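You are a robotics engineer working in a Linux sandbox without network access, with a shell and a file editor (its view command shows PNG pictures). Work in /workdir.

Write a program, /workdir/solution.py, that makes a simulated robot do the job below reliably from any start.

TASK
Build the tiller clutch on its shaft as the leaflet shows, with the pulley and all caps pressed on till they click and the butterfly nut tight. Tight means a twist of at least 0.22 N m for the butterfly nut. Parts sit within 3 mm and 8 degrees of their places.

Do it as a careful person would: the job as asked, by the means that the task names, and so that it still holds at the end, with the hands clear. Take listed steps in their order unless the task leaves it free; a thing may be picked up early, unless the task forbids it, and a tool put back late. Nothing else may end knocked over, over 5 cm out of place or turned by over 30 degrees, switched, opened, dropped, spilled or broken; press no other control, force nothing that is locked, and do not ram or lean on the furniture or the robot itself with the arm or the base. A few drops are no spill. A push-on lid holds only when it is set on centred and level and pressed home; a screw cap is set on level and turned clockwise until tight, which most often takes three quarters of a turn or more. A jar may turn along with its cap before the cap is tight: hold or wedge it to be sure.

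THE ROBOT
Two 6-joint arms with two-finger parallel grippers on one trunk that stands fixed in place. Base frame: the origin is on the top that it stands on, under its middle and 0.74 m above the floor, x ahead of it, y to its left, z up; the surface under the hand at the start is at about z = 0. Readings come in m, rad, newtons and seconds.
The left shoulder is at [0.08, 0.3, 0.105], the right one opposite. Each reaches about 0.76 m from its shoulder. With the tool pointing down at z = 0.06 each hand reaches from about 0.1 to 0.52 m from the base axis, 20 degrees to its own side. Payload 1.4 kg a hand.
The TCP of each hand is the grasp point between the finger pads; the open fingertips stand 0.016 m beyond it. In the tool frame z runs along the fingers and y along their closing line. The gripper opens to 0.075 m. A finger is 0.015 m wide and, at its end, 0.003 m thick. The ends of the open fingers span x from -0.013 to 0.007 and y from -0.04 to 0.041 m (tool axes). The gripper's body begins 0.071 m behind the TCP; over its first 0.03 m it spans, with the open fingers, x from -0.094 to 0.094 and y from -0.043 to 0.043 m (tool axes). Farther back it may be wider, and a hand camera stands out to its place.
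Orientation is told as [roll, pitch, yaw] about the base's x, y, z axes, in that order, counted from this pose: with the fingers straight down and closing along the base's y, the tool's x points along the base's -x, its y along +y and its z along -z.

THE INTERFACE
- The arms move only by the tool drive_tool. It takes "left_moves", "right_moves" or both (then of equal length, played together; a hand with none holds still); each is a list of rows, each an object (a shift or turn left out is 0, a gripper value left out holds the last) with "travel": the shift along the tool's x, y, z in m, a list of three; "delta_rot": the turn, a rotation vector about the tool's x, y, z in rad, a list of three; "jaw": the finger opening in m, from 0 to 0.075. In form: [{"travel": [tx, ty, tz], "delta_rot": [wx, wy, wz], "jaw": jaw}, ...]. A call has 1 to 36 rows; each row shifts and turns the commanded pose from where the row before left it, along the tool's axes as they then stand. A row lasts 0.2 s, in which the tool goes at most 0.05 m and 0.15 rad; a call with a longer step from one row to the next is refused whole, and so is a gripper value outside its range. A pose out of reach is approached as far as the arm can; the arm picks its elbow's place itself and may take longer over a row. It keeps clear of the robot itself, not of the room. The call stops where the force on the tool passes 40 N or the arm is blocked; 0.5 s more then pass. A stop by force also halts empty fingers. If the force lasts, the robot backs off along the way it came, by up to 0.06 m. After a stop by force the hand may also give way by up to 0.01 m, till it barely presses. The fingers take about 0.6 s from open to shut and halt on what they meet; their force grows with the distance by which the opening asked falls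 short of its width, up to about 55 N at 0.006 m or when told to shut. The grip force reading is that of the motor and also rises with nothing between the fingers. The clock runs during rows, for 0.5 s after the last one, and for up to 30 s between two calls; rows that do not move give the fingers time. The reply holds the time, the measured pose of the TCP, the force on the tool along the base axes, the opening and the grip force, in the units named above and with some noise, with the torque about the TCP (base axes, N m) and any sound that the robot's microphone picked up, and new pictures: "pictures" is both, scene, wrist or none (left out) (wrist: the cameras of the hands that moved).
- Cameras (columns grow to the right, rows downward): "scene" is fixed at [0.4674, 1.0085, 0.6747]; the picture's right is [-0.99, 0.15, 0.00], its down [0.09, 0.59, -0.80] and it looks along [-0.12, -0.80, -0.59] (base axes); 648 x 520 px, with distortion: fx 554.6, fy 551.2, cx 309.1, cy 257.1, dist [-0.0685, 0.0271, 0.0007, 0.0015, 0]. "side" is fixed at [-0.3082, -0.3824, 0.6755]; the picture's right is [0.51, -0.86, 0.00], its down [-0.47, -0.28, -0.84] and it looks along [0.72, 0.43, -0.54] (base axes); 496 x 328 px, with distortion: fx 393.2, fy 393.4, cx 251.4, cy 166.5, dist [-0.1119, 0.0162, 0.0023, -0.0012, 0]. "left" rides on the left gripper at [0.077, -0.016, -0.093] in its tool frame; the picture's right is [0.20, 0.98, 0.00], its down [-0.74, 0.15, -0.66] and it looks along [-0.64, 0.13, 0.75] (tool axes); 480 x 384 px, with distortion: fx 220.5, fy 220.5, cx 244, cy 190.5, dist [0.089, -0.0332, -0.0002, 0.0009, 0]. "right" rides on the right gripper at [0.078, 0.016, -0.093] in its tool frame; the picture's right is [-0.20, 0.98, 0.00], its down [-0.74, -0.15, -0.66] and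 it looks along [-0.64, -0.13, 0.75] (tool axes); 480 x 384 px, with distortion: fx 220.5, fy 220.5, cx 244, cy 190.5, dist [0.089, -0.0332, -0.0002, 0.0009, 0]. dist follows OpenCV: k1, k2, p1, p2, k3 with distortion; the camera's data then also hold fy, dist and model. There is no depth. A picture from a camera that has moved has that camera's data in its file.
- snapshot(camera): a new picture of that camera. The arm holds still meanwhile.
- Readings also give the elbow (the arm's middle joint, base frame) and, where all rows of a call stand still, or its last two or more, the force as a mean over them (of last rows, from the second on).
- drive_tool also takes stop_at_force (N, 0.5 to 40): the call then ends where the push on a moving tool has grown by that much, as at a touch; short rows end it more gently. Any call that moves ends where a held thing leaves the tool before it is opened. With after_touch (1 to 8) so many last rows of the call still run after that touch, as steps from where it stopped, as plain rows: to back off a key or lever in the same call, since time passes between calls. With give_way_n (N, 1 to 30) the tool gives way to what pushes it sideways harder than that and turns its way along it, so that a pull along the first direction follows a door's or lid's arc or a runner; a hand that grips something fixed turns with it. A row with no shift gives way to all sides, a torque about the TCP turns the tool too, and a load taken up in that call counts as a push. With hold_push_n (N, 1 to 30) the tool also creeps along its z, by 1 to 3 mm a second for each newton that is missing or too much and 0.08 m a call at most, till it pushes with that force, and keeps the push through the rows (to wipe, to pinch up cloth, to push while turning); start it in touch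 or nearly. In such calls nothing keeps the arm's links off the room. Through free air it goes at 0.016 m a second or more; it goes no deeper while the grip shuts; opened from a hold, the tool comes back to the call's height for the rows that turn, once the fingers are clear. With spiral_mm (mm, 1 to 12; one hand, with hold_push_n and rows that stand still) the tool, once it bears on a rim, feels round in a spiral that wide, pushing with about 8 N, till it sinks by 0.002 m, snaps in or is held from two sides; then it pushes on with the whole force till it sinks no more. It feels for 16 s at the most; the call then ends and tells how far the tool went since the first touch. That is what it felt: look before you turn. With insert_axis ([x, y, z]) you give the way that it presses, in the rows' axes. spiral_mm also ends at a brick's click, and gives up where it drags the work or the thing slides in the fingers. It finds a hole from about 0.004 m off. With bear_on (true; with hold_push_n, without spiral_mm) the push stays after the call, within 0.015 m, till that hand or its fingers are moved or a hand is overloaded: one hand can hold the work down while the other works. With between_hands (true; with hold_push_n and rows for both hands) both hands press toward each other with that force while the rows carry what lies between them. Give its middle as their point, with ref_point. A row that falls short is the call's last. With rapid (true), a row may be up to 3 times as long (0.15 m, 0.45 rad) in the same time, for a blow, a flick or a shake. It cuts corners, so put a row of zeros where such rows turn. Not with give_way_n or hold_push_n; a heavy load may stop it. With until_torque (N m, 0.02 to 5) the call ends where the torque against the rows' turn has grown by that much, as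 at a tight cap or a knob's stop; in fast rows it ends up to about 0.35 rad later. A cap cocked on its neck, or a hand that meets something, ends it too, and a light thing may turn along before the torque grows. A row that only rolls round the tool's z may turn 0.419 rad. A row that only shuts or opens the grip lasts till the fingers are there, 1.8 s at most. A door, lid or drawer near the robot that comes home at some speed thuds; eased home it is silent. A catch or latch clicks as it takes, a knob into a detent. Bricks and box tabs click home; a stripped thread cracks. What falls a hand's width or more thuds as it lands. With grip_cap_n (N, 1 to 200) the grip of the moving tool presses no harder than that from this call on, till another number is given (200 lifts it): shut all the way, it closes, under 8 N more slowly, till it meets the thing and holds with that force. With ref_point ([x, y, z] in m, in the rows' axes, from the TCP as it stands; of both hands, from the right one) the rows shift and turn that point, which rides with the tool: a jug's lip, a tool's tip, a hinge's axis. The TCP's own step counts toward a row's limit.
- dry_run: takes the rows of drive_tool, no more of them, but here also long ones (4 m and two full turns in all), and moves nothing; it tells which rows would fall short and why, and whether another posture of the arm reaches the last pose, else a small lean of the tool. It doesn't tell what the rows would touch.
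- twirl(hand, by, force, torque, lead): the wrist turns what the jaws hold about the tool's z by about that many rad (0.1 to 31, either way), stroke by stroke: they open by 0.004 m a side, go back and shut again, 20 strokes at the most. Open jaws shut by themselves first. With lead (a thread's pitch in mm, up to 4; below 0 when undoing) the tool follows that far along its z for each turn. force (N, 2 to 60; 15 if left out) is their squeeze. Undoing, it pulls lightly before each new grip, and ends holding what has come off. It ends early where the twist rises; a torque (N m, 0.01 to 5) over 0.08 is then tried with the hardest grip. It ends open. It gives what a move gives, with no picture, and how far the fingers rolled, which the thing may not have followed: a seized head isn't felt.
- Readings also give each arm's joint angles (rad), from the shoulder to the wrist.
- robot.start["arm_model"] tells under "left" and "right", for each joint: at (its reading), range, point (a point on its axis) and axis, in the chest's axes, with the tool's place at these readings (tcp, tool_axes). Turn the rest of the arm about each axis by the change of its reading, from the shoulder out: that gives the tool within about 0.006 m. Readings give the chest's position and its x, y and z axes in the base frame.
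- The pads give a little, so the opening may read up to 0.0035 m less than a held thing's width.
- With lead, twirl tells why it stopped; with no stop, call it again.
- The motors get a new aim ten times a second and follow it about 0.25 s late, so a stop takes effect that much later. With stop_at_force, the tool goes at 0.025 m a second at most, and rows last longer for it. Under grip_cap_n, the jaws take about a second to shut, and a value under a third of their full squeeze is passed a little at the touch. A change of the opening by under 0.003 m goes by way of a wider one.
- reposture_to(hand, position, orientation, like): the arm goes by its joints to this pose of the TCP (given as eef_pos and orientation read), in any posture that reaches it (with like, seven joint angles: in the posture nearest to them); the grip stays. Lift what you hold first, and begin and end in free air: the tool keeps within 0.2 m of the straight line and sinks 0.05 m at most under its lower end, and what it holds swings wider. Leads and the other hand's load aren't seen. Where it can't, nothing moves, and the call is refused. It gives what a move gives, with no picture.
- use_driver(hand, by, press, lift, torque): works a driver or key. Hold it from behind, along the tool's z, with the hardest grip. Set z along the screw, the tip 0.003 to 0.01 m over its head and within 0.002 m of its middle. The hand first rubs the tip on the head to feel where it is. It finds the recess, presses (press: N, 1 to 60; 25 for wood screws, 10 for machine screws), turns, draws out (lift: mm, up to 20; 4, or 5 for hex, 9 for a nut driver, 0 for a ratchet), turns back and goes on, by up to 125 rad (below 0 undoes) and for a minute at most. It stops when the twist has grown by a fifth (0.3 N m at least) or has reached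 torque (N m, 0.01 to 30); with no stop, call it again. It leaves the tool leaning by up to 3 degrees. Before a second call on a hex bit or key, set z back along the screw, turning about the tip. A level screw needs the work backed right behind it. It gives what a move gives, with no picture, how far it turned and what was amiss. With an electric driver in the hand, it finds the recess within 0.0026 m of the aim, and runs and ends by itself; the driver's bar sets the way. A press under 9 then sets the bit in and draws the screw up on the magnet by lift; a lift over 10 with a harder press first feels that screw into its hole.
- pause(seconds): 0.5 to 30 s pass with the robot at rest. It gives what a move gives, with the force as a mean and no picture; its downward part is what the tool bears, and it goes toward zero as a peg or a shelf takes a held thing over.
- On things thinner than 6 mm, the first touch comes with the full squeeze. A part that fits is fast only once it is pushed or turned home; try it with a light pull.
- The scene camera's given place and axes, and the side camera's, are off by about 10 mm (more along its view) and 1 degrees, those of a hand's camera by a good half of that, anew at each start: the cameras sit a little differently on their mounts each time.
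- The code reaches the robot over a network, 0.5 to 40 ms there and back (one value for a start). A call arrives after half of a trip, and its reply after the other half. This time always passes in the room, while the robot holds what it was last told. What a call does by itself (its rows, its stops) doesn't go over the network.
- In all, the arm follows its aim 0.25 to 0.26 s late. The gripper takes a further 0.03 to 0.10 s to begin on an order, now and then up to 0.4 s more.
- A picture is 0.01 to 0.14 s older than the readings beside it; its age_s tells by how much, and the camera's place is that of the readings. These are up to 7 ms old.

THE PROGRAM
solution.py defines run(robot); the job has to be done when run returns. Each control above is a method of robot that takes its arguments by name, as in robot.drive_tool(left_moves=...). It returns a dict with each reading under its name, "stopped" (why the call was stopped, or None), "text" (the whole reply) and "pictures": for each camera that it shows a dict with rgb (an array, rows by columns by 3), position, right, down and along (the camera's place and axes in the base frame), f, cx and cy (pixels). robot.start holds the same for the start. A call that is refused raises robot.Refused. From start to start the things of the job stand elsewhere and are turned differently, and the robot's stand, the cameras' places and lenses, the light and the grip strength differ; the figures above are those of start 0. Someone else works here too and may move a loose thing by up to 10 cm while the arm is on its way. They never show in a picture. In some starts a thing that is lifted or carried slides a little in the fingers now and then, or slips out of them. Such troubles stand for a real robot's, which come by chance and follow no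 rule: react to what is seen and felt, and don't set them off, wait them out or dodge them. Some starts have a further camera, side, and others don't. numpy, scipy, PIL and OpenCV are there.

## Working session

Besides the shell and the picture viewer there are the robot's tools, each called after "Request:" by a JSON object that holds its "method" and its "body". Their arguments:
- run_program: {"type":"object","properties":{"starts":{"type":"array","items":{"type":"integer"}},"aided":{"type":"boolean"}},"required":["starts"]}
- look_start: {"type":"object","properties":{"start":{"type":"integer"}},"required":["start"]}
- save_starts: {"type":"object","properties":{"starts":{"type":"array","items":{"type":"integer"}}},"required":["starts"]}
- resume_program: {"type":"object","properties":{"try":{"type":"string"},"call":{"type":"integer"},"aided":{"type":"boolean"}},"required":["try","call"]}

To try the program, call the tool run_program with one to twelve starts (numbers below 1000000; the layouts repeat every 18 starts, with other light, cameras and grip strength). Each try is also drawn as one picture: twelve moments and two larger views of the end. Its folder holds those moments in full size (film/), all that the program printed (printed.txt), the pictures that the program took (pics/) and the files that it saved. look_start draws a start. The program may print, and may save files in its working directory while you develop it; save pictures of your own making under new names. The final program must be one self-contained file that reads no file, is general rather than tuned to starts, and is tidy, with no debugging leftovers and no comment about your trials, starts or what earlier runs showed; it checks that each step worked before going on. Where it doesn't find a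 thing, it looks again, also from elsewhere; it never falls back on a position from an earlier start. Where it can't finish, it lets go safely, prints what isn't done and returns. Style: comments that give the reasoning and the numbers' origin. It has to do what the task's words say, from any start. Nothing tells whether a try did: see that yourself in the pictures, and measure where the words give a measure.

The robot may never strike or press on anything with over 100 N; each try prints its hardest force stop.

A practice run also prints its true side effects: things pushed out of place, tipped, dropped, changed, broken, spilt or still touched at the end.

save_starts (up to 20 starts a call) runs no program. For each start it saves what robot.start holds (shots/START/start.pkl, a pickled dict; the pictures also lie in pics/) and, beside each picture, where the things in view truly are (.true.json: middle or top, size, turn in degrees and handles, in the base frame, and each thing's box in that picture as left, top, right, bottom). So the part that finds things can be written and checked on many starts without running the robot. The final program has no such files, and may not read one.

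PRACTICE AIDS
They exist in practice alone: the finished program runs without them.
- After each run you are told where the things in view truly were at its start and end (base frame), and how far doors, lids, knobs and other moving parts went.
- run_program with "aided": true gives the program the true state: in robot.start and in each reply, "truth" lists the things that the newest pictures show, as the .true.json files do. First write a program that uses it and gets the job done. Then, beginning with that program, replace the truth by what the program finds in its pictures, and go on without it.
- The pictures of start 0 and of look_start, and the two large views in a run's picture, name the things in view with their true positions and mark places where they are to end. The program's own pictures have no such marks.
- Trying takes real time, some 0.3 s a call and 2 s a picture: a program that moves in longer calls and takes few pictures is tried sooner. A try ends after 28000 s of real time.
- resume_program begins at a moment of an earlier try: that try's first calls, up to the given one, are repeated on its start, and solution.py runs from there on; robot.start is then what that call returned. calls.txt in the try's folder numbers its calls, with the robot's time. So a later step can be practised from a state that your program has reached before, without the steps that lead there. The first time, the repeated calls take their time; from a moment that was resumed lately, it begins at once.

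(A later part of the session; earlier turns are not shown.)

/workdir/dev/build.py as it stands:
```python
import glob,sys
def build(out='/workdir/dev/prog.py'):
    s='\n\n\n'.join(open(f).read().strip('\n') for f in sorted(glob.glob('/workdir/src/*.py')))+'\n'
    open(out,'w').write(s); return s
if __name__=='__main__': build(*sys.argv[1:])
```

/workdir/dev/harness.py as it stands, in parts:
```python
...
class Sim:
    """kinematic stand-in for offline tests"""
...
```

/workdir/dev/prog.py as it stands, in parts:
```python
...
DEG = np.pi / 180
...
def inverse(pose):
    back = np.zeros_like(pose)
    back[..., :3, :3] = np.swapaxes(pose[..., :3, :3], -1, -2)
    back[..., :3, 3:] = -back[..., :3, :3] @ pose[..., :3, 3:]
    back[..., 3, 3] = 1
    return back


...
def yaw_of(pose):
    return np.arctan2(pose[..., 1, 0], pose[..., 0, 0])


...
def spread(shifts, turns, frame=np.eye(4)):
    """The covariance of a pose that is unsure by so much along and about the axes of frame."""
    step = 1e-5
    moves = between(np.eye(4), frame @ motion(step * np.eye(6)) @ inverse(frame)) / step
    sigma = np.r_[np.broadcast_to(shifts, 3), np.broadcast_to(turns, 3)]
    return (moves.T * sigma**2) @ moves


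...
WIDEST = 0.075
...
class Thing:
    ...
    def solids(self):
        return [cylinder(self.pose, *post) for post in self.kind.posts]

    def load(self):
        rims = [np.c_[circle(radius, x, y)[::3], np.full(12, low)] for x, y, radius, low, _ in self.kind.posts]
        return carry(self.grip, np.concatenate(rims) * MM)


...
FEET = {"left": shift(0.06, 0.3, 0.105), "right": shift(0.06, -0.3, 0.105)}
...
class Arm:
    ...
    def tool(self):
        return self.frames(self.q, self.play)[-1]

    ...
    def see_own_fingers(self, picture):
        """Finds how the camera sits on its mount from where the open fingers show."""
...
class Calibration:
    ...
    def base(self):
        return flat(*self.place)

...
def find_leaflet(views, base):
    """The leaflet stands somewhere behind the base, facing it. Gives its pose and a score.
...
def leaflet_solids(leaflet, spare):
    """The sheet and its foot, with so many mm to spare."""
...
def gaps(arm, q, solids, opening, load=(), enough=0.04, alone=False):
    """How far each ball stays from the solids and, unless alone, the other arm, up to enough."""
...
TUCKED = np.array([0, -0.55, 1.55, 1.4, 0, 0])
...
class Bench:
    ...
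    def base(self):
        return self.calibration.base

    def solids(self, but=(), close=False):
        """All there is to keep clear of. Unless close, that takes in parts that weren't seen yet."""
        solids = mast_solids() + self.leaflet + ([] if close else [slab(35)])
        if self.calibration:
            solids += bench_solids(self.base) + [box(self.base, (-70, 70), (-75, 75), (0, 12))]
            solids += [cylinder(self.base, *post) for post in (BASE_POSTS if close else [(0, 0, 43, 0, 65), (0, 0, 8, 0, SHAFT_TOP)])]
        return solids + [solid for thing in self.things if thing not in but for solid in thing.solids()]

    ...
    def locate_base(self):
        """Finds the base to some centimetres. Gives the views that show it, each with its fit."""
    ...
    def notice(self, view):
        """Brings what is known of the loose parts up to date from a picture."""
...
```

```bash
cd /workdir && cat src/27_kinds.py src/28_steps.py src/30_views.py src/55_spotting.py
```

```text
ROUND = np.arange(0, 360, 10) * DEG
GREY, YELLOW, RED = range(3)
FINGERTIPS = shift(z=0.016)
WIDEST = 0.075


class Hold:
    """A way to hold a part: the width across the grip (mm) and the tool's poses in the part's frame.

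    The fingertips go to x, y and z (mm), with the hand at one of the headings (degrees).
    """

    def __init__(self, width, z, headings=0, x=0, y=0):
        # A tipped finger's corner dips and falls behind, so it is held that much higher and farther on.
        pitch = np.arange(-0.6, 0.96, 0.1)
        tipped = shift(5 * MM * np.sin(pitch), 0, FINGER_FRONT * MM * abs(np.sin(pitch))) @ hand_at(0, pitch)
        places = flat(x * MM, y * MM, np.multiply(headings, DEG), z * MM).reshape(-1, 1, 4, 4)
        self.width, self.grasps = width * MM, (places @ tipped @ inverse(FINGERTIPS)).reshape(-1, 4, 4)

    def opening(self, spare):
        return min(self.width + spare, WIDEST)


class Kind:
    """A kind of part, with sizes in mm in its own frame.

    par: the usual score of its shape in a clear picture. posts: cylinders (x, y, radius, low,
    high) that enclose it. holds: the first is the one to fit it with. alike: the turns that leave
    it the same. x: where its middle lies. weight: in N, where it is enough to bend the arm.
    """

    def __init__(self, name, shape, par, hue, posts, holds, alike=ROUND, x=0.0, weight=0.0):
        self.name, self.shape, self.par, self.hue, self.posts = name, shape, par, hue, posts
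        self.holds, self.alike, self.weight = holds, np.array(alike), weight
        self.middle = shift(x * MM, 0, max(post[-1] for post in posts) * MM / 2)

    def outline(self, eye):
        """Its shape against any background."""
        return self.shape(eye) * [1, 1, 1, 1, 1, 1, 0]


SHOE_POSTS = [(x, y, 11, 0, 13) for x, y in arc(33, -36, 36, 4)]
# Fingers across a shoe's width would foul the shaft, so it is fitted held from end to end.
SHOE_HOLDS = [Hold(64.8, 5, (0, 180), 25.3), Hold(19.7, 3, np.add.outer((-90, 90), range(-42, 43, 14)), *arc(33, -42, 42, 6).T)]
NUT_POSTS = [(0, 0, 9, 0, 12)] + [(x, 0, 3, 3, 22) for x in (-17, -12, 12, 17)]
NUT_HOLDS = [Hold(18, 3, (-18, 0, 18)), Hold(39.3, 7, 90)]
BOARD_POSTS = [(x, y, 16, 0, 10) for x in (-42, -21, 0, 21, 42) for y in (-15, 15)] + [(x, 0, 7, 0, 27) for x in (-28, 28)]
# The washers wait on the shoulders of the board's two pegs.
PEGS = shift(np.array([-28, 28]) * MM, 0, 21 * MM)

SHOE = Kind("shoe", shoe_shape, 0.73, GREY, SHOE_POSTS, SHOE_HOLDS, [0], 25.3, 0.9)
PIN_CAP = Kind("pin cap", pin_cap_shape, 0.86, YELLOW, [(0, 0, 7, 0, 10)], [Hold(14, 2.5)])
THRUST_WASHER = Kind("thrust washer", thrust_washer_shape, 0.68, YELLOW, [(0, 0, 17, 0, 3)], [Hold(33.5, -2.5)])
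SLEEVE = Kind("bearing sleeve", sleeve_shape, 0.72, YELLOW, [(0, 0, 10, 0, 28)], [Hold(20, 13)])
DRUM = Kind("drum", drum_shape, 0.7, GREY, [(0, 0, 48.5, 0, 26), (0, 0, 15, 26, 50)], [Hold(30, 32)], weight=3.3)
PULLEY = Kind("pulley", pulley_shape, 0.72, GREY, [(0, 0, 28, 0, 18)], [Hold(56, 1)])
TOP_WASHER = Kind("top washer", top_washer_shape, 0.7, GREY, [(0, 0, 14, 0, 3)], [Hold(27, -2.5)])
NUT = Kind("butterfly nut", nut_shape, 0.66, GREY, NUT_POSTS, NUT_HOLDS, [0, np.pi])
THREAD_CAP = Kind("thread cap", thread_cap_shape, 0.86, RED, [(0, 0, 7.5, 0, 14)], [Hold(15, 3.5)])
BOARD = Kind("peg board", board_shape, 0.75, YELLOW, BOARD_POSTS, [Hold(56, 2)], [0, np.pi])


class Thing:
    """A part: its pose in the room, and in the tool's frame (grip) while it is held.

    merit tells how good the best picture of it was.
    """

    def __init__(self, kind, pose, merit=0.0):
        self.kind, self.pose, self.merit = kind, pose, merit
        self.grip = None
        self.fitted, self.detours = False, 0

    @property
    def middle(self):
        return self.pose @ self.kind.middle

    def move_to(self, pose):
        """Takes a new pose, of those that look alike the one nearest to the old."""
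        poses = pose @ turn(Z, self.kind.alike)
        self.pose = poses[length(between(self.pose, poses)[:, 3:]).argmin()]

    def solids(self):
        return [cylinder(self.pose, *post) for post in self.kind.posts]

    def load(self):
        rims = [np.c_[circle(radius, x, y)[::3], np.full(12, low)] for x, y, radius, low, _ in self.kind.posts]
        return carry(self.grip, np.concatenate(rims) * MM)
class Step:
    """A step of the leaflet: the seats of its parts in the base's frame.

    In mm: their height, the top of the pin or shaft that they go onto, and how far above the seat
    a part that is properly on may come to a halt before it is pressed or screwed (slack).
    """

    def __init__(self, kind, height, top, slack=3.5, places=((0, 0),), yaws=0, clicks=False):
        self.kind, self.clicks = kind, clicks
        self.seats = flat(*np.transpose(places) * MM, np.multiply(yaws, DEG), height * MM)
        self.rise, self.slack = (top - height) * MM, slack * MM


STEPS = [
    Step(SHOE, ROTOR_TOP, PIVOT_TOP, yaws=SHOE_ANGLES),
    Step(PIN_CAP, 58.2, PIVOT_TOP, 5, places=PIVOT_PINS, clicks=True),
    Step(THRUST_WASHER, COLLAR_TOP, SHAFT_TOP),
    Step(SLEEVE, 68, SHAFT_TOP),
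    Step(DRUM, 45, SHAFT_TOP),
    Step(PULLEY, 71, SHAFT_TOP, 12, clicks=True),
    Step(TOP_WASHER, 96.3, SHAFT_TOP),
    Step(NUT, 99.3, SHAFT_TOP, 14),
    Step(THREAD_CAP, 114.5, SHAFT_TOP, 6, clicks=True),
]
# A part is brought in this far over the top of its pin, which allows for a slide in the fingers.
HOVER = 0.018
# --------------------------------------------------------------------------------------------
# Pictures: fitting shapes to them.
# --------------------------------------------------------------------------------------------

# From RGB to brightness, blue against red, and green against purple.
OPPONENT = np.float32([[0.3, 0.5, 0.2], [-0.7, 0.0, 0.7], [-0.35, 0.7, -0.35]])

Fit = namedtuple("Fit", "pose spread information score count")


def sample(image, pixels, method=cv2.INTER_LINEAR):
    pixels = np.float32(pixels)
    return cv2.remap(image, pixels[..., 0], pixels[..., 1], method, borderMode=cv2.BORDER_REPLICATE)


def contrast(change, kind):
    """How strongly a change of colour, going outward over an edge, is of the kind expected."""
    size = length(change)
    choices = [size, np.where(change[..., 1] > 0, size, 0), -change[..., 0], change[..., 0]]
    return np.choose(kind.astype(int), choices)


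class View:
    """A picture with its lens, the camera's pose in the room, and where the hand doesn't hide it."""

    def __init__(self, picture, pose=None):
        self.rgb = np.asarray(picture["rgb"], np.uint8)
        self.focal = np.array([picture["f"], picture.get("fy", picture["f"])])
        self.centre = np.array([picture["cx"], picture["cy"]])
        self.bend = np.array(picture.get("dist", np.zeros(5)), float)
        if pose is None:
            pose = shift(*picture["position"])
            axes = np.transpose([picture["right"], picture["down"], picture["along"]])
            pose[:3, :3] = Rotation.from_matrix(axes).as_matrix()
        self.pose = pose
        self.colours = cv2.GaussianBlur(np.float32(self.rgb), (0, 0), 0.6) @ OPPONENT.T
        self.clear = np.zeros(self.rgb.shape[:2], np.uint8)
        self.clear[3:-3, 3:-3] = 1

    def pixels(self, pose, points):
        """Where points that are given in the frame pose show in the picture."""
        local = carry(inverse(self.pose) @ pose, points)
        depth = np.maximum(local[..., Z], 1e-4)
        x, y = local[..., X] / depth, local[..., Y] / depth
        # The lens polynomial only holds inside the picture (r2 < 2), so it is frozen beyond.
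        r2 = np.minimum(x * x + y * y, 2.5)
        k1, k2, p1, p2, k3 = self.bend
        gain = 1 + r2 * (k1 + r2 * (k2 + r2 * k3)) + 2 * (p1 * y + p2 * x) * (r2 < 2.5)
        return np.stack([x * gain + p2 * r2, y * gain + p1 * r2], -1) * self.focal + self.centre

    def on_level(self, pixels, z):
        """The points of the room at height z that show at these pixels; NaN above the horizon."""
        lens = np.r_[np.c_[np.diag(self.focal), self.centre], [[0, 0, 1]]]
        rays = cv2.undistortPoints(np.reshape(pixels, (-1, 1, 2)).astype(float), lens, self.bend)[:, 0]
        rays = np.c_[rays, np.ones(len(rays))] @ self.pose[:3, :3].T
        fall = np.where(rays[:, Z] < -0.05, rays[:, Z], np.nan)
        return self.pose[:3, 3] + rays * ((z - self.pose[Z, 3]) / fall)[:, None]

    def shows(self, pixels):
        seen = sample(self.clear, np.reshape(pixels, (-1, pixels.shape[-2], 2)), cv2.INTER_NEAREST)
        return seen.reshape(pixels.shape[:-1]) > 0

    def edges(self, shape, pose):
        """A shape's edges as seen from here, in metres."""
        return shape((inverse(pose) @ self.pose)[:3, 3] / MM) * [MM, MM, MM, 1, 1, 1, 1]

    def trace(self, pose, edges):
        """The pixels of edges and the outward normals there."""
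        at = self.pixels(pose, edges[:, :3])
        way = unit(self.pixels(pose, edges[:, :3] + 1e-4 * edges[:, 3:6]) - at)
        return at, way[..., ::-1] * [-1, 1]

    def scan(self, shape, poses, blur=1.2):
        """A rough score for each of many poses that differ too little to show other edges."""
        edges = self.edges(shape, poses[len(poses) // 2])
        at, normal = self.trace(poses, edges[:: len(edges) // 100 + 1])
        soft = cv2.GaussianBlur(self.colours, (0, 0), blur)
        change = sample(soft, at + blur * normal) - sample(soft, at - blur * normal)
        strength = contrast(change, edges[:: len(edges) // 100 + 1, 6])
        seen = self.shows(at)
        return (seen * strength / (abs(strength) + 15)).sum(1) / np.maximum(seen.sum(1), 0.6 * seen.shape[1])

    def match(self, at, normal, kind, reach):
        """For each edge point: how many pixels outward the picture's edge lies, and its weight."""
        steps = np.arange(-reach - 1, reach + 1.01, 0.5)
        across = at[:, None] + steps[:, None] * normal[:, None]
        beside = 0.7 * normal[:, None, ::-1] * [1, -1]
        profile = sum(sample(self.colours, across + side * beside, cv2.INTER_CUBIC) for side in (-1, 1)) / 2
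        strength = contrast(profile[:, 2:] - profile[:, :-2], kind[:, None])
        before, here, after = strength[:, :-2], strength[:, 1:-1], strength[:, 2:]
        nearness = np.exp(-((steps[2:-2] / reach) ** 2))
        merit = np.where((here >= before) & (here > after) & (here > 3), np.minimum(here, 40), 0) * nearness
        best = np.arange(len(at)), merit.argmax(1)
        before, here, after = before[best], here[best], after[best]
        offset = steps[2:-2][best[1]] + 0.25 * (before - after) / np.minimum(before - 2 * here + after, -1e-6)
        found = merit[best] > 0
        return np.where(found, offset, 0), np.where(found, here**2 / (here**2 + 64), 0)

    def fit(self, shape, guess, doubt, reaches=(5, 3, 2, 2), first=None):
        """Fits a shape's pose to the picture, given a guess with the covariance doubt.

        The score is the share of the shape's visible edges that the picture bears out.
        """
        prior = np.linalg.inv(doubt + 1e-12 * np.eye(6))
        pose = guess if first is None else first
        for reach in reaches:
            edges = self.edges(shape, pose)
            at, normal = self.trace(pose, edges)
            seen = self.shows(at) if len(at) else np.zeros(0, bool)
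            if seen.sum() < 8:
                return Fit(guess, doubt, np.zeros((6, 6)), 0.0, 0)
            edges, at, normal = edges[seen], at[seen], normal[seen]
            offset, weight = self.match(at, normal, edges[:, 6], reach)
            moved = self.pixels(pose @ shift(*(1e-6 * np.eye(3))), edges[:, :3])
            gain = ((moved - at) * normal).sum(-1).T / 1e-6
            gain = np.c_[gain, np.cross(edges[:, :3], gain)]
            pull, step = prior @ between(guess, pose), np.zeros(6)
            for tolerance in reach * np.array([1, 0.5, 0.3, 0.25]):
                trust = weight / (1 + ((offset - gain @ step) / tolerance) ** 2)
                information = (gain.T * trust) @ gain / EDGE_NOISE**2
                step = np.linalg.solve(information + prior, gain.T @ (trust * offset) / EDGE_NOISE**2 - pull)
            pose = pose @ motion(step)
        score = np.mean(weight * np.exp(-(((offset - gain @ step) / 0.9) ** 2)))
        return Fit(pose, np.linalg.inv(information + prior), information, score, len(at))


# Edges are found to 0.25 px, but neighbours err alike, so each one counts for less.
EDGE_NOISE = 0.7
# Farther from a hand's camera than this, a pin cap is under 8 pixels wide.
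SIGHT = 0.4
# The table as a map, as far as the arms reach.
CELL = 0.005
CELLS = np.dstack(np.meshgrid(np.arange(-0.2, 0.9, CELL), np.arange(-0.95, 0.95, CELL), 0, indexing="ij"))


def cells_from(point):
    return length(CELLS[..., :2] - point[:2])


def not_table(tint):
    """Shiny sides mirror the table's blue, but the drum's are darker than any shadow."""
    return (tint[..., 1] > 0.1) | (tint[..., 0] < -1.0)


def bare_cells(view, tint):
    """The cells that a picture shows to be empty for 15 mm around."""
    bare = cv2.erode(~not_table(tint) * view.clear, np.ones((3, 3)))
    bare = sample(bare, view.pixels(np.eye(4), CELLS), cv2.INTER_NEAREST)
    bare[length(CELLS - view.pose[:3, 3]) > 2.5 * MM * view.focal[0]] = 0
    return cv2.erode(bare, np.ones((7, 7))) > 0


def patches(view, tint):
    """The outline and hue of each patch that isn't table, and of each coloured patch among them."""
    for mask in (not_table(tint), tint[..., 1] > 0.6):
        mask = cv2.morphologyEx(mask * view.clear, cv2.MORPH_CLOSE, np.ones((3, 3)))
        count, labels, sizes, _ = cv2.connectedComponentsWithStats(mask)
        for label in range(1, count):
            if 15 < sizes[label, cv2.CC_STAT_AREA] < mask.size / 5:
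                patch = labels == label
                _, warm, red = np.percentile(tint[patch], 70, axis=0)
                hue = RED if red > 0.55 and red > 0.6 * warm else YELLOW if warm > 0.65 else GREY
                yield cv2.convexHull(np.float32(np.argwhere(patch)[:, ::-1]))[:, 0], hue


def rests_of(kind):
    """The poses that a part may have on the table, but for its place."""
    return turn(Z, np.arange(0, 2 * np.pi / len(kind.alike), 15 * DEG))


def refit(view, kind, guess, reach, sag=1 * MM):
    """A resting part as the picture shows it, up to reach (m) from the guess.

    Its merit is 1 for the usual score, with all edges in sight or at least 150 points of them.
    """
    step = 1.2 * length((guess - view.pose)[:3, 3]) / view.focal[0]
    steps = np.arange(-(reach // step), reach / step) * step
    poses = shift(*combinations(steps, steps)) @ guess
    # The camera's height is unsure by the arm's sag, so the fit may leave the table by that.
    level = inverse(guess) @ shift(*(guess @ kind.middle)[:3, 3])
    doubt = spread([0.02, 0.02, sag], [0.004, 0.004, 0.15], level)
    fit = view.fit(kind.shape, guess, doubt, (3, 2, 2), poses[view.scan(kind.shape, poses).argmax()])
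    x, y, *_, yaw = between(guess @ level, fit.pose @ level)
    shown = min(1, fit.count / min(len(view.edges(kind.shape, fit.pose)), 150))
    return Thing(kind, guess @ level @ flat(x, y, yaw) @ inverse(level), fit.score * shown / kind.par)


def recognise(view, outline, hue, rests):
    """The part that explains a patch best, out of kinds with their resting poses; or None."""
    centre = (outline.min(0) + outline.max(0)) / 2
    guesses = []
    for kind in (kind for kind in rests if kind.hue == hue):
        for rest in rests[kind]:
            middle = (rest @ kind.middle)[:3, 3]
            pose = shift(*(view.on_level(centre, middle[Z])[0] - middle)) @ rest
            own = cv2.convexHull(np.float32(view.pixels(pose, view.edges(kind.shape, pose)[:, :3])))[:, 0]
            miss = centre - (own.min(0) + own.max(0)) / 2
            shared = cv2.intersectConvexConvex(own + miss, outline)[0]
            pose = shift(*(view.on_level(centre + miss, middle[Z])[0] - middle)) @ rest
            size = np.ptp(own, axis=0).max() * length((pose - view.pose)[:3, 3]) / view.focal[0]
            guesses.append((shared / (cv2.contourArea(own) + cv2.contourArea(outline) - shared), kind, pose, size))
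    guesses = sorted((guess for guess in guesses if guess[0] > 0.35 and guess[3] < 0.3), key=lambda guess: -guess[0])
    return best_of(refit(view, kind, pose, 3 * MM + size / 6) for _, kind, pose, size in guesses[:6])


def best_of(things):
    return max(things, key=lambda thing: thing.merit, default=None)


def washers_on(view, board):
    return [best_of(refit(view, kind, peg, 5 * MM) for kind in (THRUST_WASHER, TOP_WASHER)) for peg in board.pose @ PEGS]
```

```bash
cd /workdir && cat src/40_arm.py; cat dev/plan_test.py | head -50; cat dev/t19.py | head -30; cat dev/harness.py
```

```text
# --------------------------------------------------------------------------------------------
# An arm: where it truly is, how it moves, and what its camera sees.
# --------------------------------------------------------------------------------------------

# What sets the true hand apart from the read one, and how large each error is on this robot.
ZERO, FOOT, SAG, PLAY, MOUNT = (slice(i, i + 6) for i in range(0, 30, 6))
USUAL_ERRORS = np.zeros(30)
USUAL_ERRORS[SAG] = np.array([0, 0.1, 0.1, 0.15, 0.15, 0]) * DEG
USUAL_ERRORS[PLAY] = np.array([-0.13, -0.03, -0.03, -0.03, -0.07, -0.12]) * DEG
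ERROR_SIZES = np.r_[
    np.full(6, 2 * DEG),
    [8 * MM, 8 * MM, 6 * MM, 0.7 * DEG, 0.7 * DEG, 0.01 * DEG],
    np.full(6, 0.1 * DEG),
    np.array([0.08, 0.03, 0.03, 0.05, 0.06, 0.1]) * DEG,
    [6 * MM] * 3 + [0.3 * DEG] * 3,
]
# What this model leaves unexplained at each joint.
JOINT_NOISE = np.array([0.06, 0.05, 0.05, 0.08, 0.08, 0.1]) * DEG
# A motor turns this far to either side while it takes up its gear's play.
PLAY_WIDTH = 0.2 * DEG
# Friction holds each joint this far behind its aim; the motors pull with so many N m per rad.
LAG = np.array([0.25, 0.65, 0.5, 0.3, 0.3, 0.35]) * DEG
STIFFNESS = np.array([80, 80, 80, 40, 15, 15])
# The readings are nearly right in this posture, whatever the joints' zeros are off by.
MIDWAY = posture(shift(0.3) @ DOWNWARD)
LEVERS = np.c_[(links(MIDWAY + 1e-6 * np.eye(6))[-1] - links(MIDWAY)[-1])[:, :2, 3] / 1e-6, np.zeros((6, 4))]
FEET = {"left": shift(0.06, 0.3, 0.105), "right": shift(0.06, -0.3, 0.105)}


class Setback(Exception):
    """A step didn't work this time."""


class Arm:
    def __init__(self, side, link):
        self.side, self.link = side, link
        self.errors = USUAL_ERRORS.copy()
        self.play = np.zeros(6)
        self.q = None
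        self.read(link.robot.start)
        self.mount = inverse(self.told) @ View(link.robot.start["pictures"][side]).pose
        self.aim, self.jaw = self.told, WIDEST
        self.bias, self.burden = np.zeros(6), 0.0
        self.fingers = Fit(np.eye(4), None, np.zeros((6, 6)), 0.0, 0)

    def read(self, reply):
        self.told = shift(*reply[f"{self.side}_eef_pos"])
        self.told[:3, :3] = Rotation.from_euler("xyz", reply[f"{self.side}_orientation"]).as_matrix() @ DOWNWARD[:3, :3]
        angles = np.array(reply[f"{self.side}_joint angles"])
        mirror = 1 if self.side == "right" else -1
        q = (angles[[0, 1, 3, 4, 5, 6]] - [0, 0, 0, 0, np.pi / 2, 0]) * [mirror, 1, 1, 1, mirror, mirror]
        # The joint angles are rounded more coarsely than the position, so it refines them.
        weights = np.array([10, 10, 10, 1, 1, 1])
        miss = between(self.told_tool(q + 1e-5 * np.eye(7, 6)), self.told) * weights
        gain = (miss[6] - miss[:6]).T / 1e-5
        q = q + np.linalg.solve(gain.T @ gain + 0.1 * np.eye(6), gain.T @ miss[6])
        if self.q is not None:
            self.play = np.clip(self.play + (q - self.q) / PLAY_WIDTH, -1, 1)
        self.q = q
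        self.opening = reply[f"{self.side}_opening"]
        self.force = np.array(reply.get(f"{self.side}_mean force", reply[f"{self.side}_contact_force"]))
        self.torque = np.array(reply[f"{self.side}_wrist_torque"])

    def told_tool(self, q):
        return FEET[self.side] @ links(q)[-1]

    def foot(self, errors):
        return FEET[self.side] @ motion(errors[..., FOOT] - errors[..., ZERO] @ LEVERS)

    def frames(self, q, play=0.0, errors=None):
        """The true frames of the links in the room when the motors read q."""
        errors = self.errors if errors is None else errors
        true = q + errors[..., ZERO] + errors[..., SAG] * weight_on_joints(q) + errors[..., PLAY] * play
        foot = self.foot(errors)
        return [foot @ frame for frame in links(true)]

    def camera(self, q, play=0.0, errors=None):
        errors = self.errors if errors is None else errors
        return self.frames(q, play, errors)[-1] @ motion(errors[..., MOUNT]) @ self.mount

    @property
    def eye(self):
        """The camera's pose in the tool's frame."""
        return motion(self.errors[MOUNT]) @ self.mount

    @property
    def tool(self):
        return self.frames(self.q, self.play)[-1]

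    def solve(self, tool):
        """The motor angles that truly bring the tool from where it is to this pose in the room."""
        q = posture(inverse(self.foot(self.errors)) @ tool) - self.errors[ZERO]
        q = q - self.errors[SAG] * weight_on_joints(q)
        ahead = q - self.q - self.errors[PLAY] * self.play
        return q - self.errors[PLAY] * np.clip(self.play + 2 * ahead / PLAY_WIDTH, -1, 1)

    def drive(self, postures=(), rest=0, **options):
        """One call that leads the motors' aim through these postures, then rests so many rows."""
        poses = np.concatenate([[self.aim], self.told_tool(np.reshape(postures, (-1, 6)))])
        poses = np.concatenate([poses[:1], *map(line, poses, poses[1:])] + [poses[-1:]] * rest)
        steps = np.round(between(poses[:-1], poses[1:]), 8).tolist()
        rows = [{"travel": step[:3], "delta_rot": step[3:], "jaw": float(self.jaw)} for step in steps]
        reply = self.link.call("drive_tool", **{f"{self.side}_moves": rows}, **options)
        stopped = reply["stopped"] or "out of reach" * ("out of reach" in reply["text"])
        self.aim = poses[-1]
        # Either of these sets the aims of both arms back to where their tools are.
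        for arm in self.link.arms if stopped else ():
            arm.aim = arm.told
        return stopped

    def set_jaw(self, opening, **options):
        self.jaw = min(max(opening, 0.0), WIDEST)
        self.drive(rest=3, **options)

    def follow(self, path, pace=1.0, free=True):
        """Goes through these postures, easing in and out so that the soft joints don't swing.

        Each joint is aimed ahead by its lag and by what the burden (N) bends it. Half of what a
        free move still misses is kept as a bias for the next.
        """
        path = densely(np.r_[[self.q], path], 0.01)
        poses = self.told_tool(path)
        steps = between(poses[:-1], poses[1:])
        effort = np.max([length(steps[:, :3]) / 0.04, length(steps[:, 3:]) / 0.115, abs(np.diff(path, axis=0)).max(1) / 0.15], 0)
        marks = np.r_[0, np.cumsum(effort / pace)]
        count = int(np.ceil(marks[-1] + min(2, 2 * marks[-1]))) or 1
        speed = np.minimum(1, np.minimum(np.arange(count) + 1, count - np.arange(count)) / 3)
        stops = np.cumsum(speed) / speed.sum() * marks[-1]
        rows = np.transpose([np.interp(stops, marks, joint) for joint in path.T])
        lag = LAG * np.tanh(np.diff(np.r_[[self.q], rows], axis=0) / (0.02 * DEG))
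        aims = rows + lag + self.bias + self.give(rows, -self.burden)
        for batch in np.array_split(np.arange(count), count // 31 + 1):
            stopped = self.drive(aims[batch])
            miss = between(self.told, self.told_tool(rows[batch[-1]]))
            if stopped or free and (length(miss[:3]) > 0.02 or length(miss[3:]) > 0.1):
                raise Setback(f"the {self.side} arm didn't get through ({stopped or 'it fell short'})")
        if free:
            self.bias = np.clip(self.bias + 0.5 * (rows[-1] - self.q), -1.5 * DEG, 1.5 * DEG)

    def slide(self, tool, pace=0.5, free=True):
        """Goes straight to a true pose."""
        path = self.solve(line(self.tool, tool, 0.005))
        if leeway(path).min() < -0.02:
            raise Setback(f"the {self.side} arm can't reach there")
        self.follow(path, pace, free)

    def settle(self, tool):
        """Goes slowly to a true pose in free air, and again while sticking joints leave it over 2 mm off.

        Gives how far off it is. The bias that builds up against a sticking joint is not kept.
        """
        biases = []
        for _ in range(5):
            self.slide(tool, 0.2)
            biases.append(self.bias)
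            off = length((self.tool - tool)[:3, 3])
            if off < 2 * MM:
                break
        self.bias = biases[0]
        return off

    def give(self, q, push):
        """How far beyond postures to aim for the fingertips to push straight down (N).

        Aiming straight below would also push sideways, since the wrist is the softest joint.
        """
        heights = (self.frames(q[..., None, :] + 1e-5 * np.eye(7, 6))[-1] @ shift(z=0.01))[..., Z, 3]
        return push * (heights[..., 6:] - heights[..., :6]) / 1e-5 / STIFFNESS

    def bear(self, push=0.0):
        """Pushes straight down on what the fingers hold; with no push, takes the strain out of the arm."""
        aims = [posture(inverse(FEET[self.side]) @ self.aim), self.q + self.bias + self.give(self.q, push)]
        self.drive(densely(np.array(aims), 0.02)[1:], rest=2)

    def look(self, picture=None):
        view = View(picture or self.link.snapshot(self.side), self.camera(self.q, self.play))
        view.arm, view.q, view.play = self, self.q, self.play
        corners = finger_corners(self.opening)
        rack = np.transpose(combinations((-94, 8), (-80, 0, 80), (-56, -90))) * MM
        for piece in [rack] + [finger[i : i + 2] for finger in corners for i in range(len(finger) - 1)]:
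            outline = cv2.convexHull(np.int32(np.round(view.pixels(self.tool, piece.reshape(-1, 3)))))
            cv2.fillConvexPoly(view.clear, outline, 0)
            cv2.polylines(view.clear, [outline], True, 0, 3)
        return view

    def see_own_fingers(self, picture):
        """Finds how the camera sits on its mount from where the open fingers show."""
        view, shape = View(picture, self.mount), partial(finger_shape, self.opening)
        poses = shift(*combinations(*[np.arange(-18, 18.1, 1.5) * MM] * 3))
        first = poses[view.scan(shape, poses, 1.8).argmax()]
        doubt = spread(ERROR_SIZES[MOUNT][:3], ERROR_SIZES[MOUNT][3:], self.mount)
        fit = view.fit(shape, np.eye(4), doubt, first=first)
        if fit.score > 0.5:
            self.fingers, self.errors[MOUNT] = fit, between(fit.pose, np.eye(4))


def densely(path, step):
    """A path of postures with more of them put in, at most step (rad) apart."""
    pieces = [np.linspace(a, b, int(abs(b - a).max() / step) + 2)[1:] for a, b in zip(path, path[1:])]
    return np.concatenate([path[:1], *pieces])


def line(first, last, step=0.046):
    """Poses along the straight way from one pose to another, without the first; at most a row apart."""
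    move = between(first, last)
    count = int(max(length(move[:3]) / step, length(move[3:]) / (3.2 * step))) + 1
    return first @ motion(np.arange(1, count + 1)[:, None] / count * move)


class Link:
    """The connection to the robot; it keeps both arms' readings up to date and counts the clicks."""

    def __init__(self, robot):
        self.robot = robot
        self.arms = [Arm(side, self) for side in FEET]
        self.clicks = 0

    def call(self, name, **arguments):
        try:
            reply = getattr(self.robot, name)(**arguments)
        except self.robot.Refused as refusal:
            raise Setback(f"{name} was refused: {refusal}") from refusal
        for arm in self.arms:
            if f"{arm.side}_eef_pos" in reply:
                arm.read(reply)
        # A part snaps as it takes, and pops if it comes off again.
        sounds = str(reply.get("heard"))
        self.clicks += sounds.count("snap") - sounds.count("pop")
        return reply

    def snapshot(self, camera):
        return self.call("snapshot", camera=camera)["pictures"][camera]


Sighting = namedtuple("Sighting", "arm q play pose whitening")


class Calibration:
    """Finds both arms' errors and the base's place together, from pictures of the base."""

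    def __init__(self, arms, base):
        self.arms, self.sightings = arms, []
        self.place = np.r_[base[:2, 3], yaw_of(base)]
        self.sizes = np.r_[ERROR_SIZES, ERROR_SIZES, 0.02, 0.02, 5 * DEG]
        self.doubt = np.diag(self.sizes**2)
        self.adjust()

    @property
    def base(self):
        return flat(*self.place)

    def columns(self, arm):
        return np.r_[30 * self.arms.index(arm) + np.arange(30), 60:63]

    def predict(self, arm, q, play):
        """The base's pose in the camera's frame, and how it changes with each unknown."""
        state = np.r_[arm.errors, self.place] + 1e-6 * np.eye(34, 33)[:, None]
        seen = inverse(arm.camera(q, play, state[..., :30])) @ flat(state[..., 30], state[..., 31], state[..., 32])
        return seen[33], np.moveaxis(between(seen[33], seen[:33]), 0, -1) / 1e-6

    def wobble(self, view):
        """The covariance that the joints' noise gives to the base's pose in a view."""
        seen = inverse(view.arm.camera(view.q + JOINT_NOISE * np.eye(7, 6), view.play)) @ self.base
        moves = between(seen[6], seen[:6])
        return moves.T @ moves + spread(0.1 * MM, 0.02 * DEG)

    def doubt_in(self, view):
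        gain, columns = self.predict(view.arm, view.q[None], view.play)[1][0], self.columns(view.arm)
        return gain @ self.doubt[np.ix_(columns, columns)] @ gain.T + self.wobble(view)

    def news(self, arm, q):
        """How much a sight of the base from each posture would tell; from 0.2 m it is good to 0.4 mm."""
        poses, gain = self.predict(arm, q, np.zeros(6))
        columns, far = self.columns(arm), length(poses[:, :3, 3])[:, None] / 0.2
        gain = gain / np.where(np.arange(6) < 3, 0.4 * MM * far**2, 0.12 * DEG * far)[..., None]
        return np.linalg.slogdet(np.eye(6) + gain @ self.doubt[np.ix_(columns, columns)] @ np.swapaxes(gain, 1, 2))[1]

    def add(self, view, fit):
        noise = np.linalg.inv(fit.information + np.eye(6)) + self.wobble(view)
        whitening = np.linalg.cholesky(np.linalg.inv(noise)).T
        self.sightings.append(Sighting(view.arm, view.q, view.play, inverse(view.pose) @ fit.pose, whitening))
        self.adjust()

    def adjust(self):
        """Least squares over all sightings; those that disagree with the rest count for less."""
        for round_ in range(3):
            state = np.concatenate([arm.errors for arm in self.arms] + [self.place])
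            normal = np.diag(self.sizes**-2.0)
            pull = normal @ (np.r_[USUAL_ERRORS, USUAL_ERRORS, self.place] - state)
            for arm in self.arms:
                columns = self.columns(arm)
                mount = columns[MOUNT]
                normal[np.ix_(mount, mount)] += arm.fingers.information
                pull[mount] += arm.fingers.information @ (between(arm.fingers.pose, np.eye(4)) - arm.errors[MOUNT])
                own = [sighting[1:] for sighting in self.sightings if sighting.arm is arm]
                if own:
                    q, play, poses, whitening = map(np.array, zip(*own))
                    seen, gain = self.predict(arm, q, play)
                    miss, gain = (whitening @ between(seen, poses)[..., None])[..., 0], whitening @ gain
                    trust = 1 / (1 + (round_ > 0) * np.square(miss).sum(1) / 30)
                    normal[np.ix_(columns, columns)] += np.einsum("n,nij,nik->jk", trust, gain, gain)
                    pull[columns] += np.einsum("n,nij,ni->j", trust, gain, miss)
            self.doubt = np.linalg.inv(normal)
            state = state + self.doubt @ pull
            self.place = state[60:]
            for arm in self.arms:
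                arm.errors = state[self.columns(arm)[:30]]
from harness import *
KN={'clutch shoe':SHOE,'pin cap':PIN_CAP,'thrust washer':THRUST_WASHER,'bearing sleeve':SLEEVE,'clutch drum':DRUM,'belt pulley':PULLEY,'top washer':TOP_WASHER,'butterfly nut':NUT,'thread cap':THREAD_CAP,'washer peg board':BOARD}
B=pickle.load(open('/workdir/dev/B.pkl','rb'))
class C: pass
def tp(t): return flat(*t['centre'][:2],t['yaw']*DEG,.021 if t['name'].endswith('washer') else 0)@shift(-.0307*('shoe' in t['name']))
def bench(s):
    b=Bench(Sim(start(s))); b.calibration=C(); b.calibration.base=B[s]; T=truth(s)
    b.leaflet=leaflet_solids(next((tp(t) for t in T if 'leaflet' in t['name']),B[s]@flat(.3,0,-np.pi/2)),5); b.workers=b.arms[:1] if s==0 else b.arms; b.chance*=0
    b.things=[Thing(KN[t['name']],tp(t)) for t in T if t['name'] in KN]; return b
if __name__=='__main__':
  for s in map(int,sys.argv[1:]):
    b=bench(s); o=[]; t0=time.time()
    for step in STEPS:
        for _ in step.seats:
            loose=b.loose(step.kind); txt=step.kind.name
            for k in range(4 if loose else 0):
                c,th,a,h,g=choose_grasp(b,step); txt+=f' {a.side[0]}{np.pi-lean_of(g):.1f}'+'*'*(h is not step.kind.holds[0])
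                if not np.isfinite(c):
                    c,th,a,h,g=choose_sweep(b,th,[])
                    if not np.isfinite(c): txt+=' NOPICK'; break
                    T=th.pose@g; txt+=f' SWEEP {a.side} {c:.1f} lean {180-lean_of(T[0])/DEG:.0f} in tool {(inverse(g[0])[:3,3]*1000).round()} q {a.solve(T[0])} {a.solve(T[-1])}'; th.pose=T[-1]@inverse(T[1])@th.pose; txt+=f' to {th.pose[:2,3]} >'; continue
                th.grip=inverse(g); S=b.free_seats(step); cs=seat_strain(b,a,th,step,g)[:,0]+99*(h is not step.kind.holds[0]); txt+=f'({c-min(cs.min(),DETOUR):.1f}+{cs.min():.1f})'
                if cs.min()<(DETOUR if k==0 else 99): th.pose=S[cs.argmin()]; th.fitted=True; break
                c,th.pose=choose_spot(b,a,th,h,step); txt+=f'>{c:.0f}>'
            if not loose: th=Thing(step.kind,None); b.things.append(th)
            if not th.fitted: th.pose=b.free_seats(step)[0]; th.fitted=True; txt+=' FAIL'*bool(loose)
            if '>' in txt or 'FAIL' in txt or c>7: o.append(txt)
    print(s,round(time.time()-t0),' | '.join(o),flush=True)
from plan_test import *
def cks(d): return sorted(int(f.split('ck')[-1][:-4]) for f in glob.glob(d+'/ck*.pkl'))
if __name__=='__main__':
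  for d in sorted(glob.glob('/workdir/runs/033_*')):
    b=restore(None,d.split('/')[-1],cks(d)[1]); o=[]; T=[t for r in pickle.load(open(d+'/log.pkl','rb'))[:cks(d)[1]] for t in r.get('truth',[])]
    D=[]
    for th in b.things:
        c=[(th.pose-tp(t))[:2,3] for t in T if KN.get(t['name']) is th.kind]
        if c: D.append(min(c,key=length))
    print(d[-2:],np.round(np.median(D,0)*1000),[np.round(a.errors[FOOT][:3]*1000) for a in b.arms])
from dv import *
import traceback
class Rec:
    def __init__(s,robot,n0=0):
        s._r=robot; s.start=robot.start; s.Refused=robot.Refused; s.log=[dict(robot.start,name='start',args={},tag='')]; s.tag=''; s.n=n0; s.t={}
    def __getattr__(s,name):
        if name.startswith('_'): raise AttributeError(name)
        def f(**k):
            t=time.time(); s.n+=1
            try: r=getattr(s._r,name)(**k)
            except s.Refused as e: s.log.append(dict(name=name,args=k,tag=s.tag,refused=str(e),n=s.n)); raise
            a=s.t.setdefault(name,[0,0]); a[0]+=1; a[1]+=time.time()-t
            s.log.append(dict(r,name=name,args=k,tag=s.tag,n=s.n)); return r
        return f
    def __reduce__(s): return (type(None),())
    def save(s): pickle.dump(s.log,open('log.pkl','wb')); print({k:(a,round(b)) for k,(a,b) in s.t.items()},'cpu',round(time.process_time()))
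def extra(r): return [l for l in r.get('text','').split('\n') if l and not l.startswith(('left_','right_','clock','chest','stops so')) and 'joints allow' not in l]
def checkpoint(b,name=''):
    n=b.link.robot.n; pickle.dump(b,open(f'ck{n}.pkl','wb')); print('== ck',n,name)
def kind_named(n): return {k.name:k for k in vars(prog).values() if isinstance(k,Kind)}[n]
Kind.__reduce__=lambda k:(kind_named,(k.name,))
def restore(rec,run,n):
    b=pickle.load(open(glob.glob(f'/workdir/runs/{run}*/ck{n}.pkl')[0],'rb')); b.link.robot=rec
    if rec: rec.n=n
    if run<'036': b.calibration.old=b.base; b.calibration.adjust(); b.calibration.adjust(); D=b.base@inverse(b.calibration.old); b.leaflet=D@b.leaflet; [setattr(t,'pose',D@t.pose) for t in b.things]
    if run<'039':
        b.leaflet=leaflet_solids(b.leaflet,5); b.workers=b.arms; b.sure=SURE
        for a in b.arms: a.burden=0
        for t in b.things: t.detours=0
    return b
def guarded(f):
    def run(robot):
        rec=Rec(robot)
        try: f(rec)
        except Exception: print(traceback.format_exc()[-900:])
        rec.save()
    return run
class Sim:
    """kinematic stand-in for offline tests"""
    Refused=KeyError
    def __init__(s,st): s.start=st
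def track(L,side):
    a=[x for x in Link(Sim(L[0])).arms if x.side==side][0]; C=a.told.copy(); O=[]
    for i,r in enumerate(L):
        rows=r['args'].get(side+'_moves') if 'args' in r else None
        if rows:
            for w in rows: C=C@motion(w.get('travel',[0]*3)+w.get('delta_rot',[0]*3))
            a.read(r); J=between(a.told_tool(a.q),a.told_tool(a.q+1e-6*np.eye(6)))/1e-6; R=a.told[:3,:3]
            O.append(np.r_[a.q,posture(inverse(FEET[side])@C),-J@np.r_[a.force@R,a.torque@R],i])
    return np.array(O)
```

```bash
cd /workdir/dev && python3 build.py && cat > t51.py <<'E'
from plan_test import *
for s in (83,88):
    L=pickle.load(open(glob.glob(f'/workdir/runs/042_start{s}*/log.pkl')[0],'rb'))
    b=Bench(Sim(L[0]))
    for arm in b.arms: arm.see_own_fingers(L[0]['pictures'][arm.side])
    ov=[]
    for view,fit in b.locate_base():
        doubt = spread(0.01, 0.6 * DEG, inverse(b.base) @ view.pose)
        view.pose = b.base @ inverse(view.fit(base_shape, b.base, doubt, first=fit.pose).pose) @ view.pose; ov.append(view)
    lf,sc=find_leaflet(ov,b.base); b.leaflet=leaflet_solids(lf,35)
    print(s,'base',b.base[:2,3],yaw_of(b.base)/DEG,'leaflet',lf[:2,3],yaw_of(lf)/DEG,sc,[(t['centre'],t['yaw']) for t in L[0]['truth'] if 'leaflet' in t['name']])
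    for v in ov: b.notice(v)
    for arm in b.arms:
        S=b.solids()
        G=np.array([gaps(arm,arm.q,[x],WIDEST,alone=True)[0] for x in S])
        print(arm.side,arm.q.round(2),arm.tool[:3,3].round(3),[(i,int(g.argmin()),round(g.min()*1000)) for i,g in enumerate(G) if g.min()<.035])
        swings = np.arange(-0.2, 1.25, 0.1)
        options = TUCKED + np.outer(swings, [np.sign(FEET[arm.side][Y, 3]), 0, 0, 0, 0, 0])
        print((gaps(arm, options, S, WIDEST, enough=0.06)[:, 1:].min(1)*1000).round())
E
python3 t51.py; ls /workdir/runs/042_start83*
```

```text
83 base [0.27 0.05] 0.48077525144412026 leaflet [0.56 0.17] -94.14412604024191 0.24042762535205786 [([0.594, 0.173, 0.133], -94.0)]
left [-0.01  0.44  1.33  1.4   0.01 -0.01] [0.39 0.3  0.11] [(3, 15, 16)]
[60. 60. 60. 60. 60. 60. 60. 60. 60. 60. 60. 60. 60. 60. 60.]
right [ 0.21  0.45  1.3   1.42 -0.01  0.2 ] [ 0.39 -0.22  0.11] [(7, 12, -48), (8, 15, -5)]
[60. 60. 60. 60. 60. 60. 60. 60. 60. 60. 60. 60. 60. 60. 60.]
88 base [ 0.38 -0.17] 45.16997627065012 leaflet [0.52 0.13] -42.26777050013483 0.04383565147141904 [([0.571, 0.094, 0.133], -43.0)]
left [-0.01  0.08  1.75  1.33  0.01 -0.01] [0.3  0.3  0.12] [(3, 19, -44)]
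[60. 60. 60. 60. 60. 60. 60. 60. 60. 60. 60. 60. 60. 60. 60.]
right [ 0.01  0.46  1.29  1.43 -0.01  0.01] [ 0.39 -0.29  0.11] []
[60. 60. 60. 60. 60. 60. 60. 60. 60. 60. 60. 60. 60. 60. 60.]
calls.txt
film
film.png
log.pkl
notes.pkl
pics
printed.txt
solution.py
trace.txt
```

```bash
cd /workdir/dev && cat t22.py | head -30; cat dv.py | head -60; cat ../src/50_finding.py
```

```text
from t19 import *
def wire(s):
    if s.rounding>0:
        c=np.c_[circle(s.rounding),np.zeros(36)]; P=[np.r_[c,c[:1]]+[0,0,z] for z in(-s.half[2],s.half[2])]+[np.linspace(p-[0,0,s.half[2]],p+[0,0,s.half[2]],12) for p in c[::9]]
    else:
        C=np.transpose(combinations((-1,1),(-1,1),(-1,1))); P=[np.linspace(a,b,12)*s.half for a in C for b in C if abs(a-b).sum()==2]
    return [carry(s.pose,p) for p in P]
def draw(v,S,im=None):
    im=v.rgb.copy() if im is None else im
    for s in S:
        for p in wire(s):
            if carry(inverse(v.pose),p)[:,2].min()>0.03: cv2.polylines(im,[np.int32(v.pixels(np.eye(4),p))],False,(0,255,0),1)
    return im
if __name__=='__main__':
  d='/workdir/runs/033_start54'; b=restore(None,'033_start54',cks(d)[-1]); L=log(33,54); ims=[]
  for n,p in L[0]['pictures'].items():
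    if n in FEET: continue
    v=View(p); ims.append(draw(v,bench_solids(b.base)[1:]+leaflet_solids(b.leaflet)))
  grid(ims,2)
  for r in L:
    if r.get('n') in (243,244,249): print(r['n'],r['text'][-900:] if r['n']==249 else '',[np.round(np.r_[w['travel'],w['delta_rot']],3).tolist() for w in r['args']['right_moves']][:18])
import sys; sys.path.insert(0,'/workdir/dev')
import build
if "solution" not in " ".join(f.filename for f in __import__("traceback").extract_stack()): build.build()
from prog import *
import prog, pickle, json, glob, time
np.set_printoptions(precision=2,suppress=True,linewidth=190)
K6=np.r_[[1000]*3,[1/DEG]*3]
def start(s): return pickle.load(open(f'/workdir/shots/{s}/start.pkl','rb'))
def truth(s):
    T={}
    for f in glob.glob(f'/workdir/shots/{s}/pics/*.true.json'):
        for t in json.load(open(f))['things']: T[t['name'],tuple(t['centre'])]=t
    return list(T.values())
def log(n,s='*'): return pickle.load(open(sorted(glob.glob(f'/workdir/runs/{n:03d}_start{s}/log.pkl'))[0],'rb'))
def grid(ims,n,name='a'):
    h=max(i.shape[0] for i in ims); w=max(i.shape[1] for i in ims)
    ims=[np.pad(i if i.ndim==3 else np.dstack([i]*3),((0,h-i.shape[0]),(0,w-i.shape[1]),(0,0))) for i in ims]
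    while len(ims)%n: ims.append(ims[0]*0)
    cv2.imwrite(f'/workdir/view/{name}.png',np.vstack([np.hstack(ims[i:i+n]) for i in range(0,len(ims),n)])[:,:,::-1])
def crop(v,items,size=240,pad=1.25,text='',flip=True,box=None):
    U=[v.pixels(p,v.edges(s,p)[:,:3]) for s,p in items]
    u=np.clip(U[0],0,v.rgb.shape[1::-1]) if box is None else box; c=(u.min(0)+u.max(0))/2; k=max(12,np.ptp(u,axis=0).max())*pad/size*(-1 if flip else 1)
    im=cv2.warpAffine(v.rgb,np.array([[k,0,c[0]-k*size/2],[0,k,c[1]-k*size/2]]),(size,size),flags=cv2.INTER_CUBIC|cv2.WARP_INVERSE_MAP)
    for uv,col in zip(U,[(0,255,0),(255,0,255),(0,255,255),(255,255,255)]):
        if len(uv):
          for a in (uv[v.shows(uv)]-c)/k+size/2: cv2.circle(im,tuple(np.round(a*8).astype(int).tolist()),4,col,-1,cv2.LINE_AA,3)
    cv2.putText(im,text,(2,12),0,.4,(0,0,0),3); cv2.putText(im,text,(2,12),0,.4,(255,255,255),1)
    return im
def plot(series,w=1200,h=200,name='a',x=None):
    ims=[]
    for S in series:
        S=np.asarray(S,float).reshape(len(S),-1); im=np.full((h,w,3),255,np.uint8); lo,hi=np.nanmin(S),np.nanmax(S)+1e-9; st=10**np.floor(np.log10((hi-lo)/3)); st*=5 if (hi-lo)/st>16 else 2 if (hi-lo)/st>8 else 1
        fy=lambda v:h-8-(v-lo)/(hi-lo)*(h-16); xs=40+np.arange(len(S))*(w-50)/len(S)
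        for v in np.arange(np.ceil(lo/st),hi/st)*st: cv2.line(im,(0,int(fy(v))),(w,int(fy(v))),(215,)*3); cv2.putText(im,f'{v:.4g}',(0,int(fy(v))+3),0,.35,(0,0,0))
        for i in range(0,len(S),10): cv2.line(im,(int(xs[i]),0),(int(xs[i]),h),(215,)*3); cv2.putText(im,str(i if x is None else x[i]),(int(xs[i]),h-1),0,.3,(0,0,0))
        for c,col in zip(S.T,[(255,0,0),(0,160,0),(0,0,255),(220,160,0),(200,0,200),(0,180,180)]):
            P=np.int32(np.c_[xs,fy(c)]); cv2.polylines(im,[P],False,col,1,cv2.LINE_AA); [cv2.circle(im,tuple(p.tolist()),2,col,-1) for p in P]
        im[0]=0; ims.append(im)
    grid(ims,1,name)
# --------------------------------------------------------------------------------------------
# Finding things on the table.
# --------------------------------------------------------------------------------------------


def tints(view):
    """Log brightness, warmth (red over blue) and redness (red over green), against the table's.

    The table is the bluest large area of any picture, and its hue is even through shadows, so
    it takes out each camera's exposure and colour cast.
    """
    red, green, blue = np.moveaxis(np.log(cv2.GaussianBlur(np.float32(view.rgb), (0, 0), 0.7) + 8), 2, 0)
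    tint = np.dstack([(red + green) / 2, red - blue, red - green])
    some = cv2.blur(tint, (7, 7))[::4, ::4][view.clear[::4, ::4] > 0]
    some = some[some[:, 0] >= min(np.log(55), some[:, 0].max())]
    return tint - np.median(some[some[:, 1] < np.percentile(some[:, 1], 3) + 0.12], 0)


def base_guesses(view):
    """The likeliest places of the base: a grey plate with table round it and a white label."""
    cell = 4 * MM
    x, y = np.meshgrid(np.arange(0, 0.9, cell), np.arange(-0.7, 0.7, cell), indexing="ij")
    pixels = view.pixels(np.eye(4), np.dstack([x, y, 0 * x + 8 * MM]))
    bright, warm, _ = np.moveaxis(sample(tints(view), pixels), 2, 0)
    seen = view.shows(pixels)
    table = seen & (warm < 0.1) & (bright > -0.7)
    grey = seen & (warm > 0.1) & (warm < 0.6) & (bright > -0.9) & (bright < 0.2)
    white = seen & (warm > 0.1) & (bright > 0.15)
    steps = np.arange(-32, 33) * cell / MM
    yaws = np.arange(0, 360, 7.5) * DEG
    scores = []
    for yaw in yaws:
        ahead = steps[:, None] * np.cos(yaw) + steps * np.sin(yaw)
        aside = steps * np.cos(yaw) - steps[:, None] * np.sin(yaw)
        beyond = np.maximum(abs(ahead) - 70, abs(aside) - 75)
        label = (abs(ahead + 61) < 8) & (abs(aside) < 42)
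        zones = ((table, abs(beyond - 10) < 7), (grey, (abs(beyond + 11) < 9) & ~label), (white, label))
        shares = [cv2.filter2D(np.float32(mask), -1, np.float32(zone) / zone.sum()) for mask, zone in zones]
        scores.append(shares[0] * shares[1] * (0.3 + shares[2]))
    scores = np.array(scores)
    for _ in range(2):
        k, i, j = np.unravel_index(scores.argmax(), scores.shape)
        if scores[k, i, j] > 0.05:
            yield flat(x[i, j], y[i, j], yaws[k])
        scores[:, np.hypot(x - x[i, j], y - y[i, j]) < 0.08] = 0


def seek_base(view, guess, doubt, shape=base_shape):
    """Fits the base where the guess may be some centimetres and degrees off."""
    poses = guess @ flat(*combinations(*[np.arange(-42, 43, 3) * MM] * 2, np.arange(-9, 10, 3) * DEG))
    first = poses[view.scan(shape, poses, 2.5).argmax()]
    return view.fit(shape, guess, doubt, (8, 8, 6, 4, 3, 2, 2), first)


def find_base(view, aim):
    """The best fit of the base in a view, or None. The plate looks much alike from all four sides."""
    guesses = [guess @ turn(Z, quarter * np.pi / 2) for guess in base_guesses(view) for quarter in range(4)]
    doubts = [spread(0.012, aim, inverse(guess) @ view.pose) + spread([0.03, 0.03, 0], [0, 0, 0.2]) for guess in guesses]
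    fits = [seek_base(view, guess, doubt) for guess, doubt in zip(guesses, doubts)]
    return max((fit for fit in fits if fit.count > 250), key=lambda fit: fit.score, default=None)


def find_leaflet(views, base):
    """The leaflet stands somewhere behind the base, facing it. Gives its pose and a score.

    Each picture that shows all of the sheet adds about 0.3 to the score.
    """
    plain = [copy(view) for view in views]
    for view in plain:
        # Its print has many straight lines, so it is sought in a picture of paper and not paper.
        bright, warm, _ = np.moveaxis(tints(view), 2, 0)
        paper = np.float32(warm > 0.1) * np.clip(bright + 0.3, 0, 1) * 30
        view.colours = cv2.morphologyEx(paper, cv2.MORPH_CLOSE, np.ones((7, 7)))[..., None] * np.float32([1, 0, 0])
    grid = combinations(np.arange(0.23, 0.37, 0.01), np.arange(-0.3, 0.301, 0.01), np.arange(-111, -68, 3) * DEG)
    poses = base @ flat(*grid)
    for blur, step in ((4.0, 3 * MM), (2.0, 1 * MM), (1.2, 0.0)):
        scores = sum(view.scan(leaflet_shape, poses, blur) for view in plain)
        best = poses[scores.argmax()]
        poses = best @ flat(*combinations(*np.outer([1, 1, 3], np.arange(-5, 6) * step)))
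    return best, scores.max()
```

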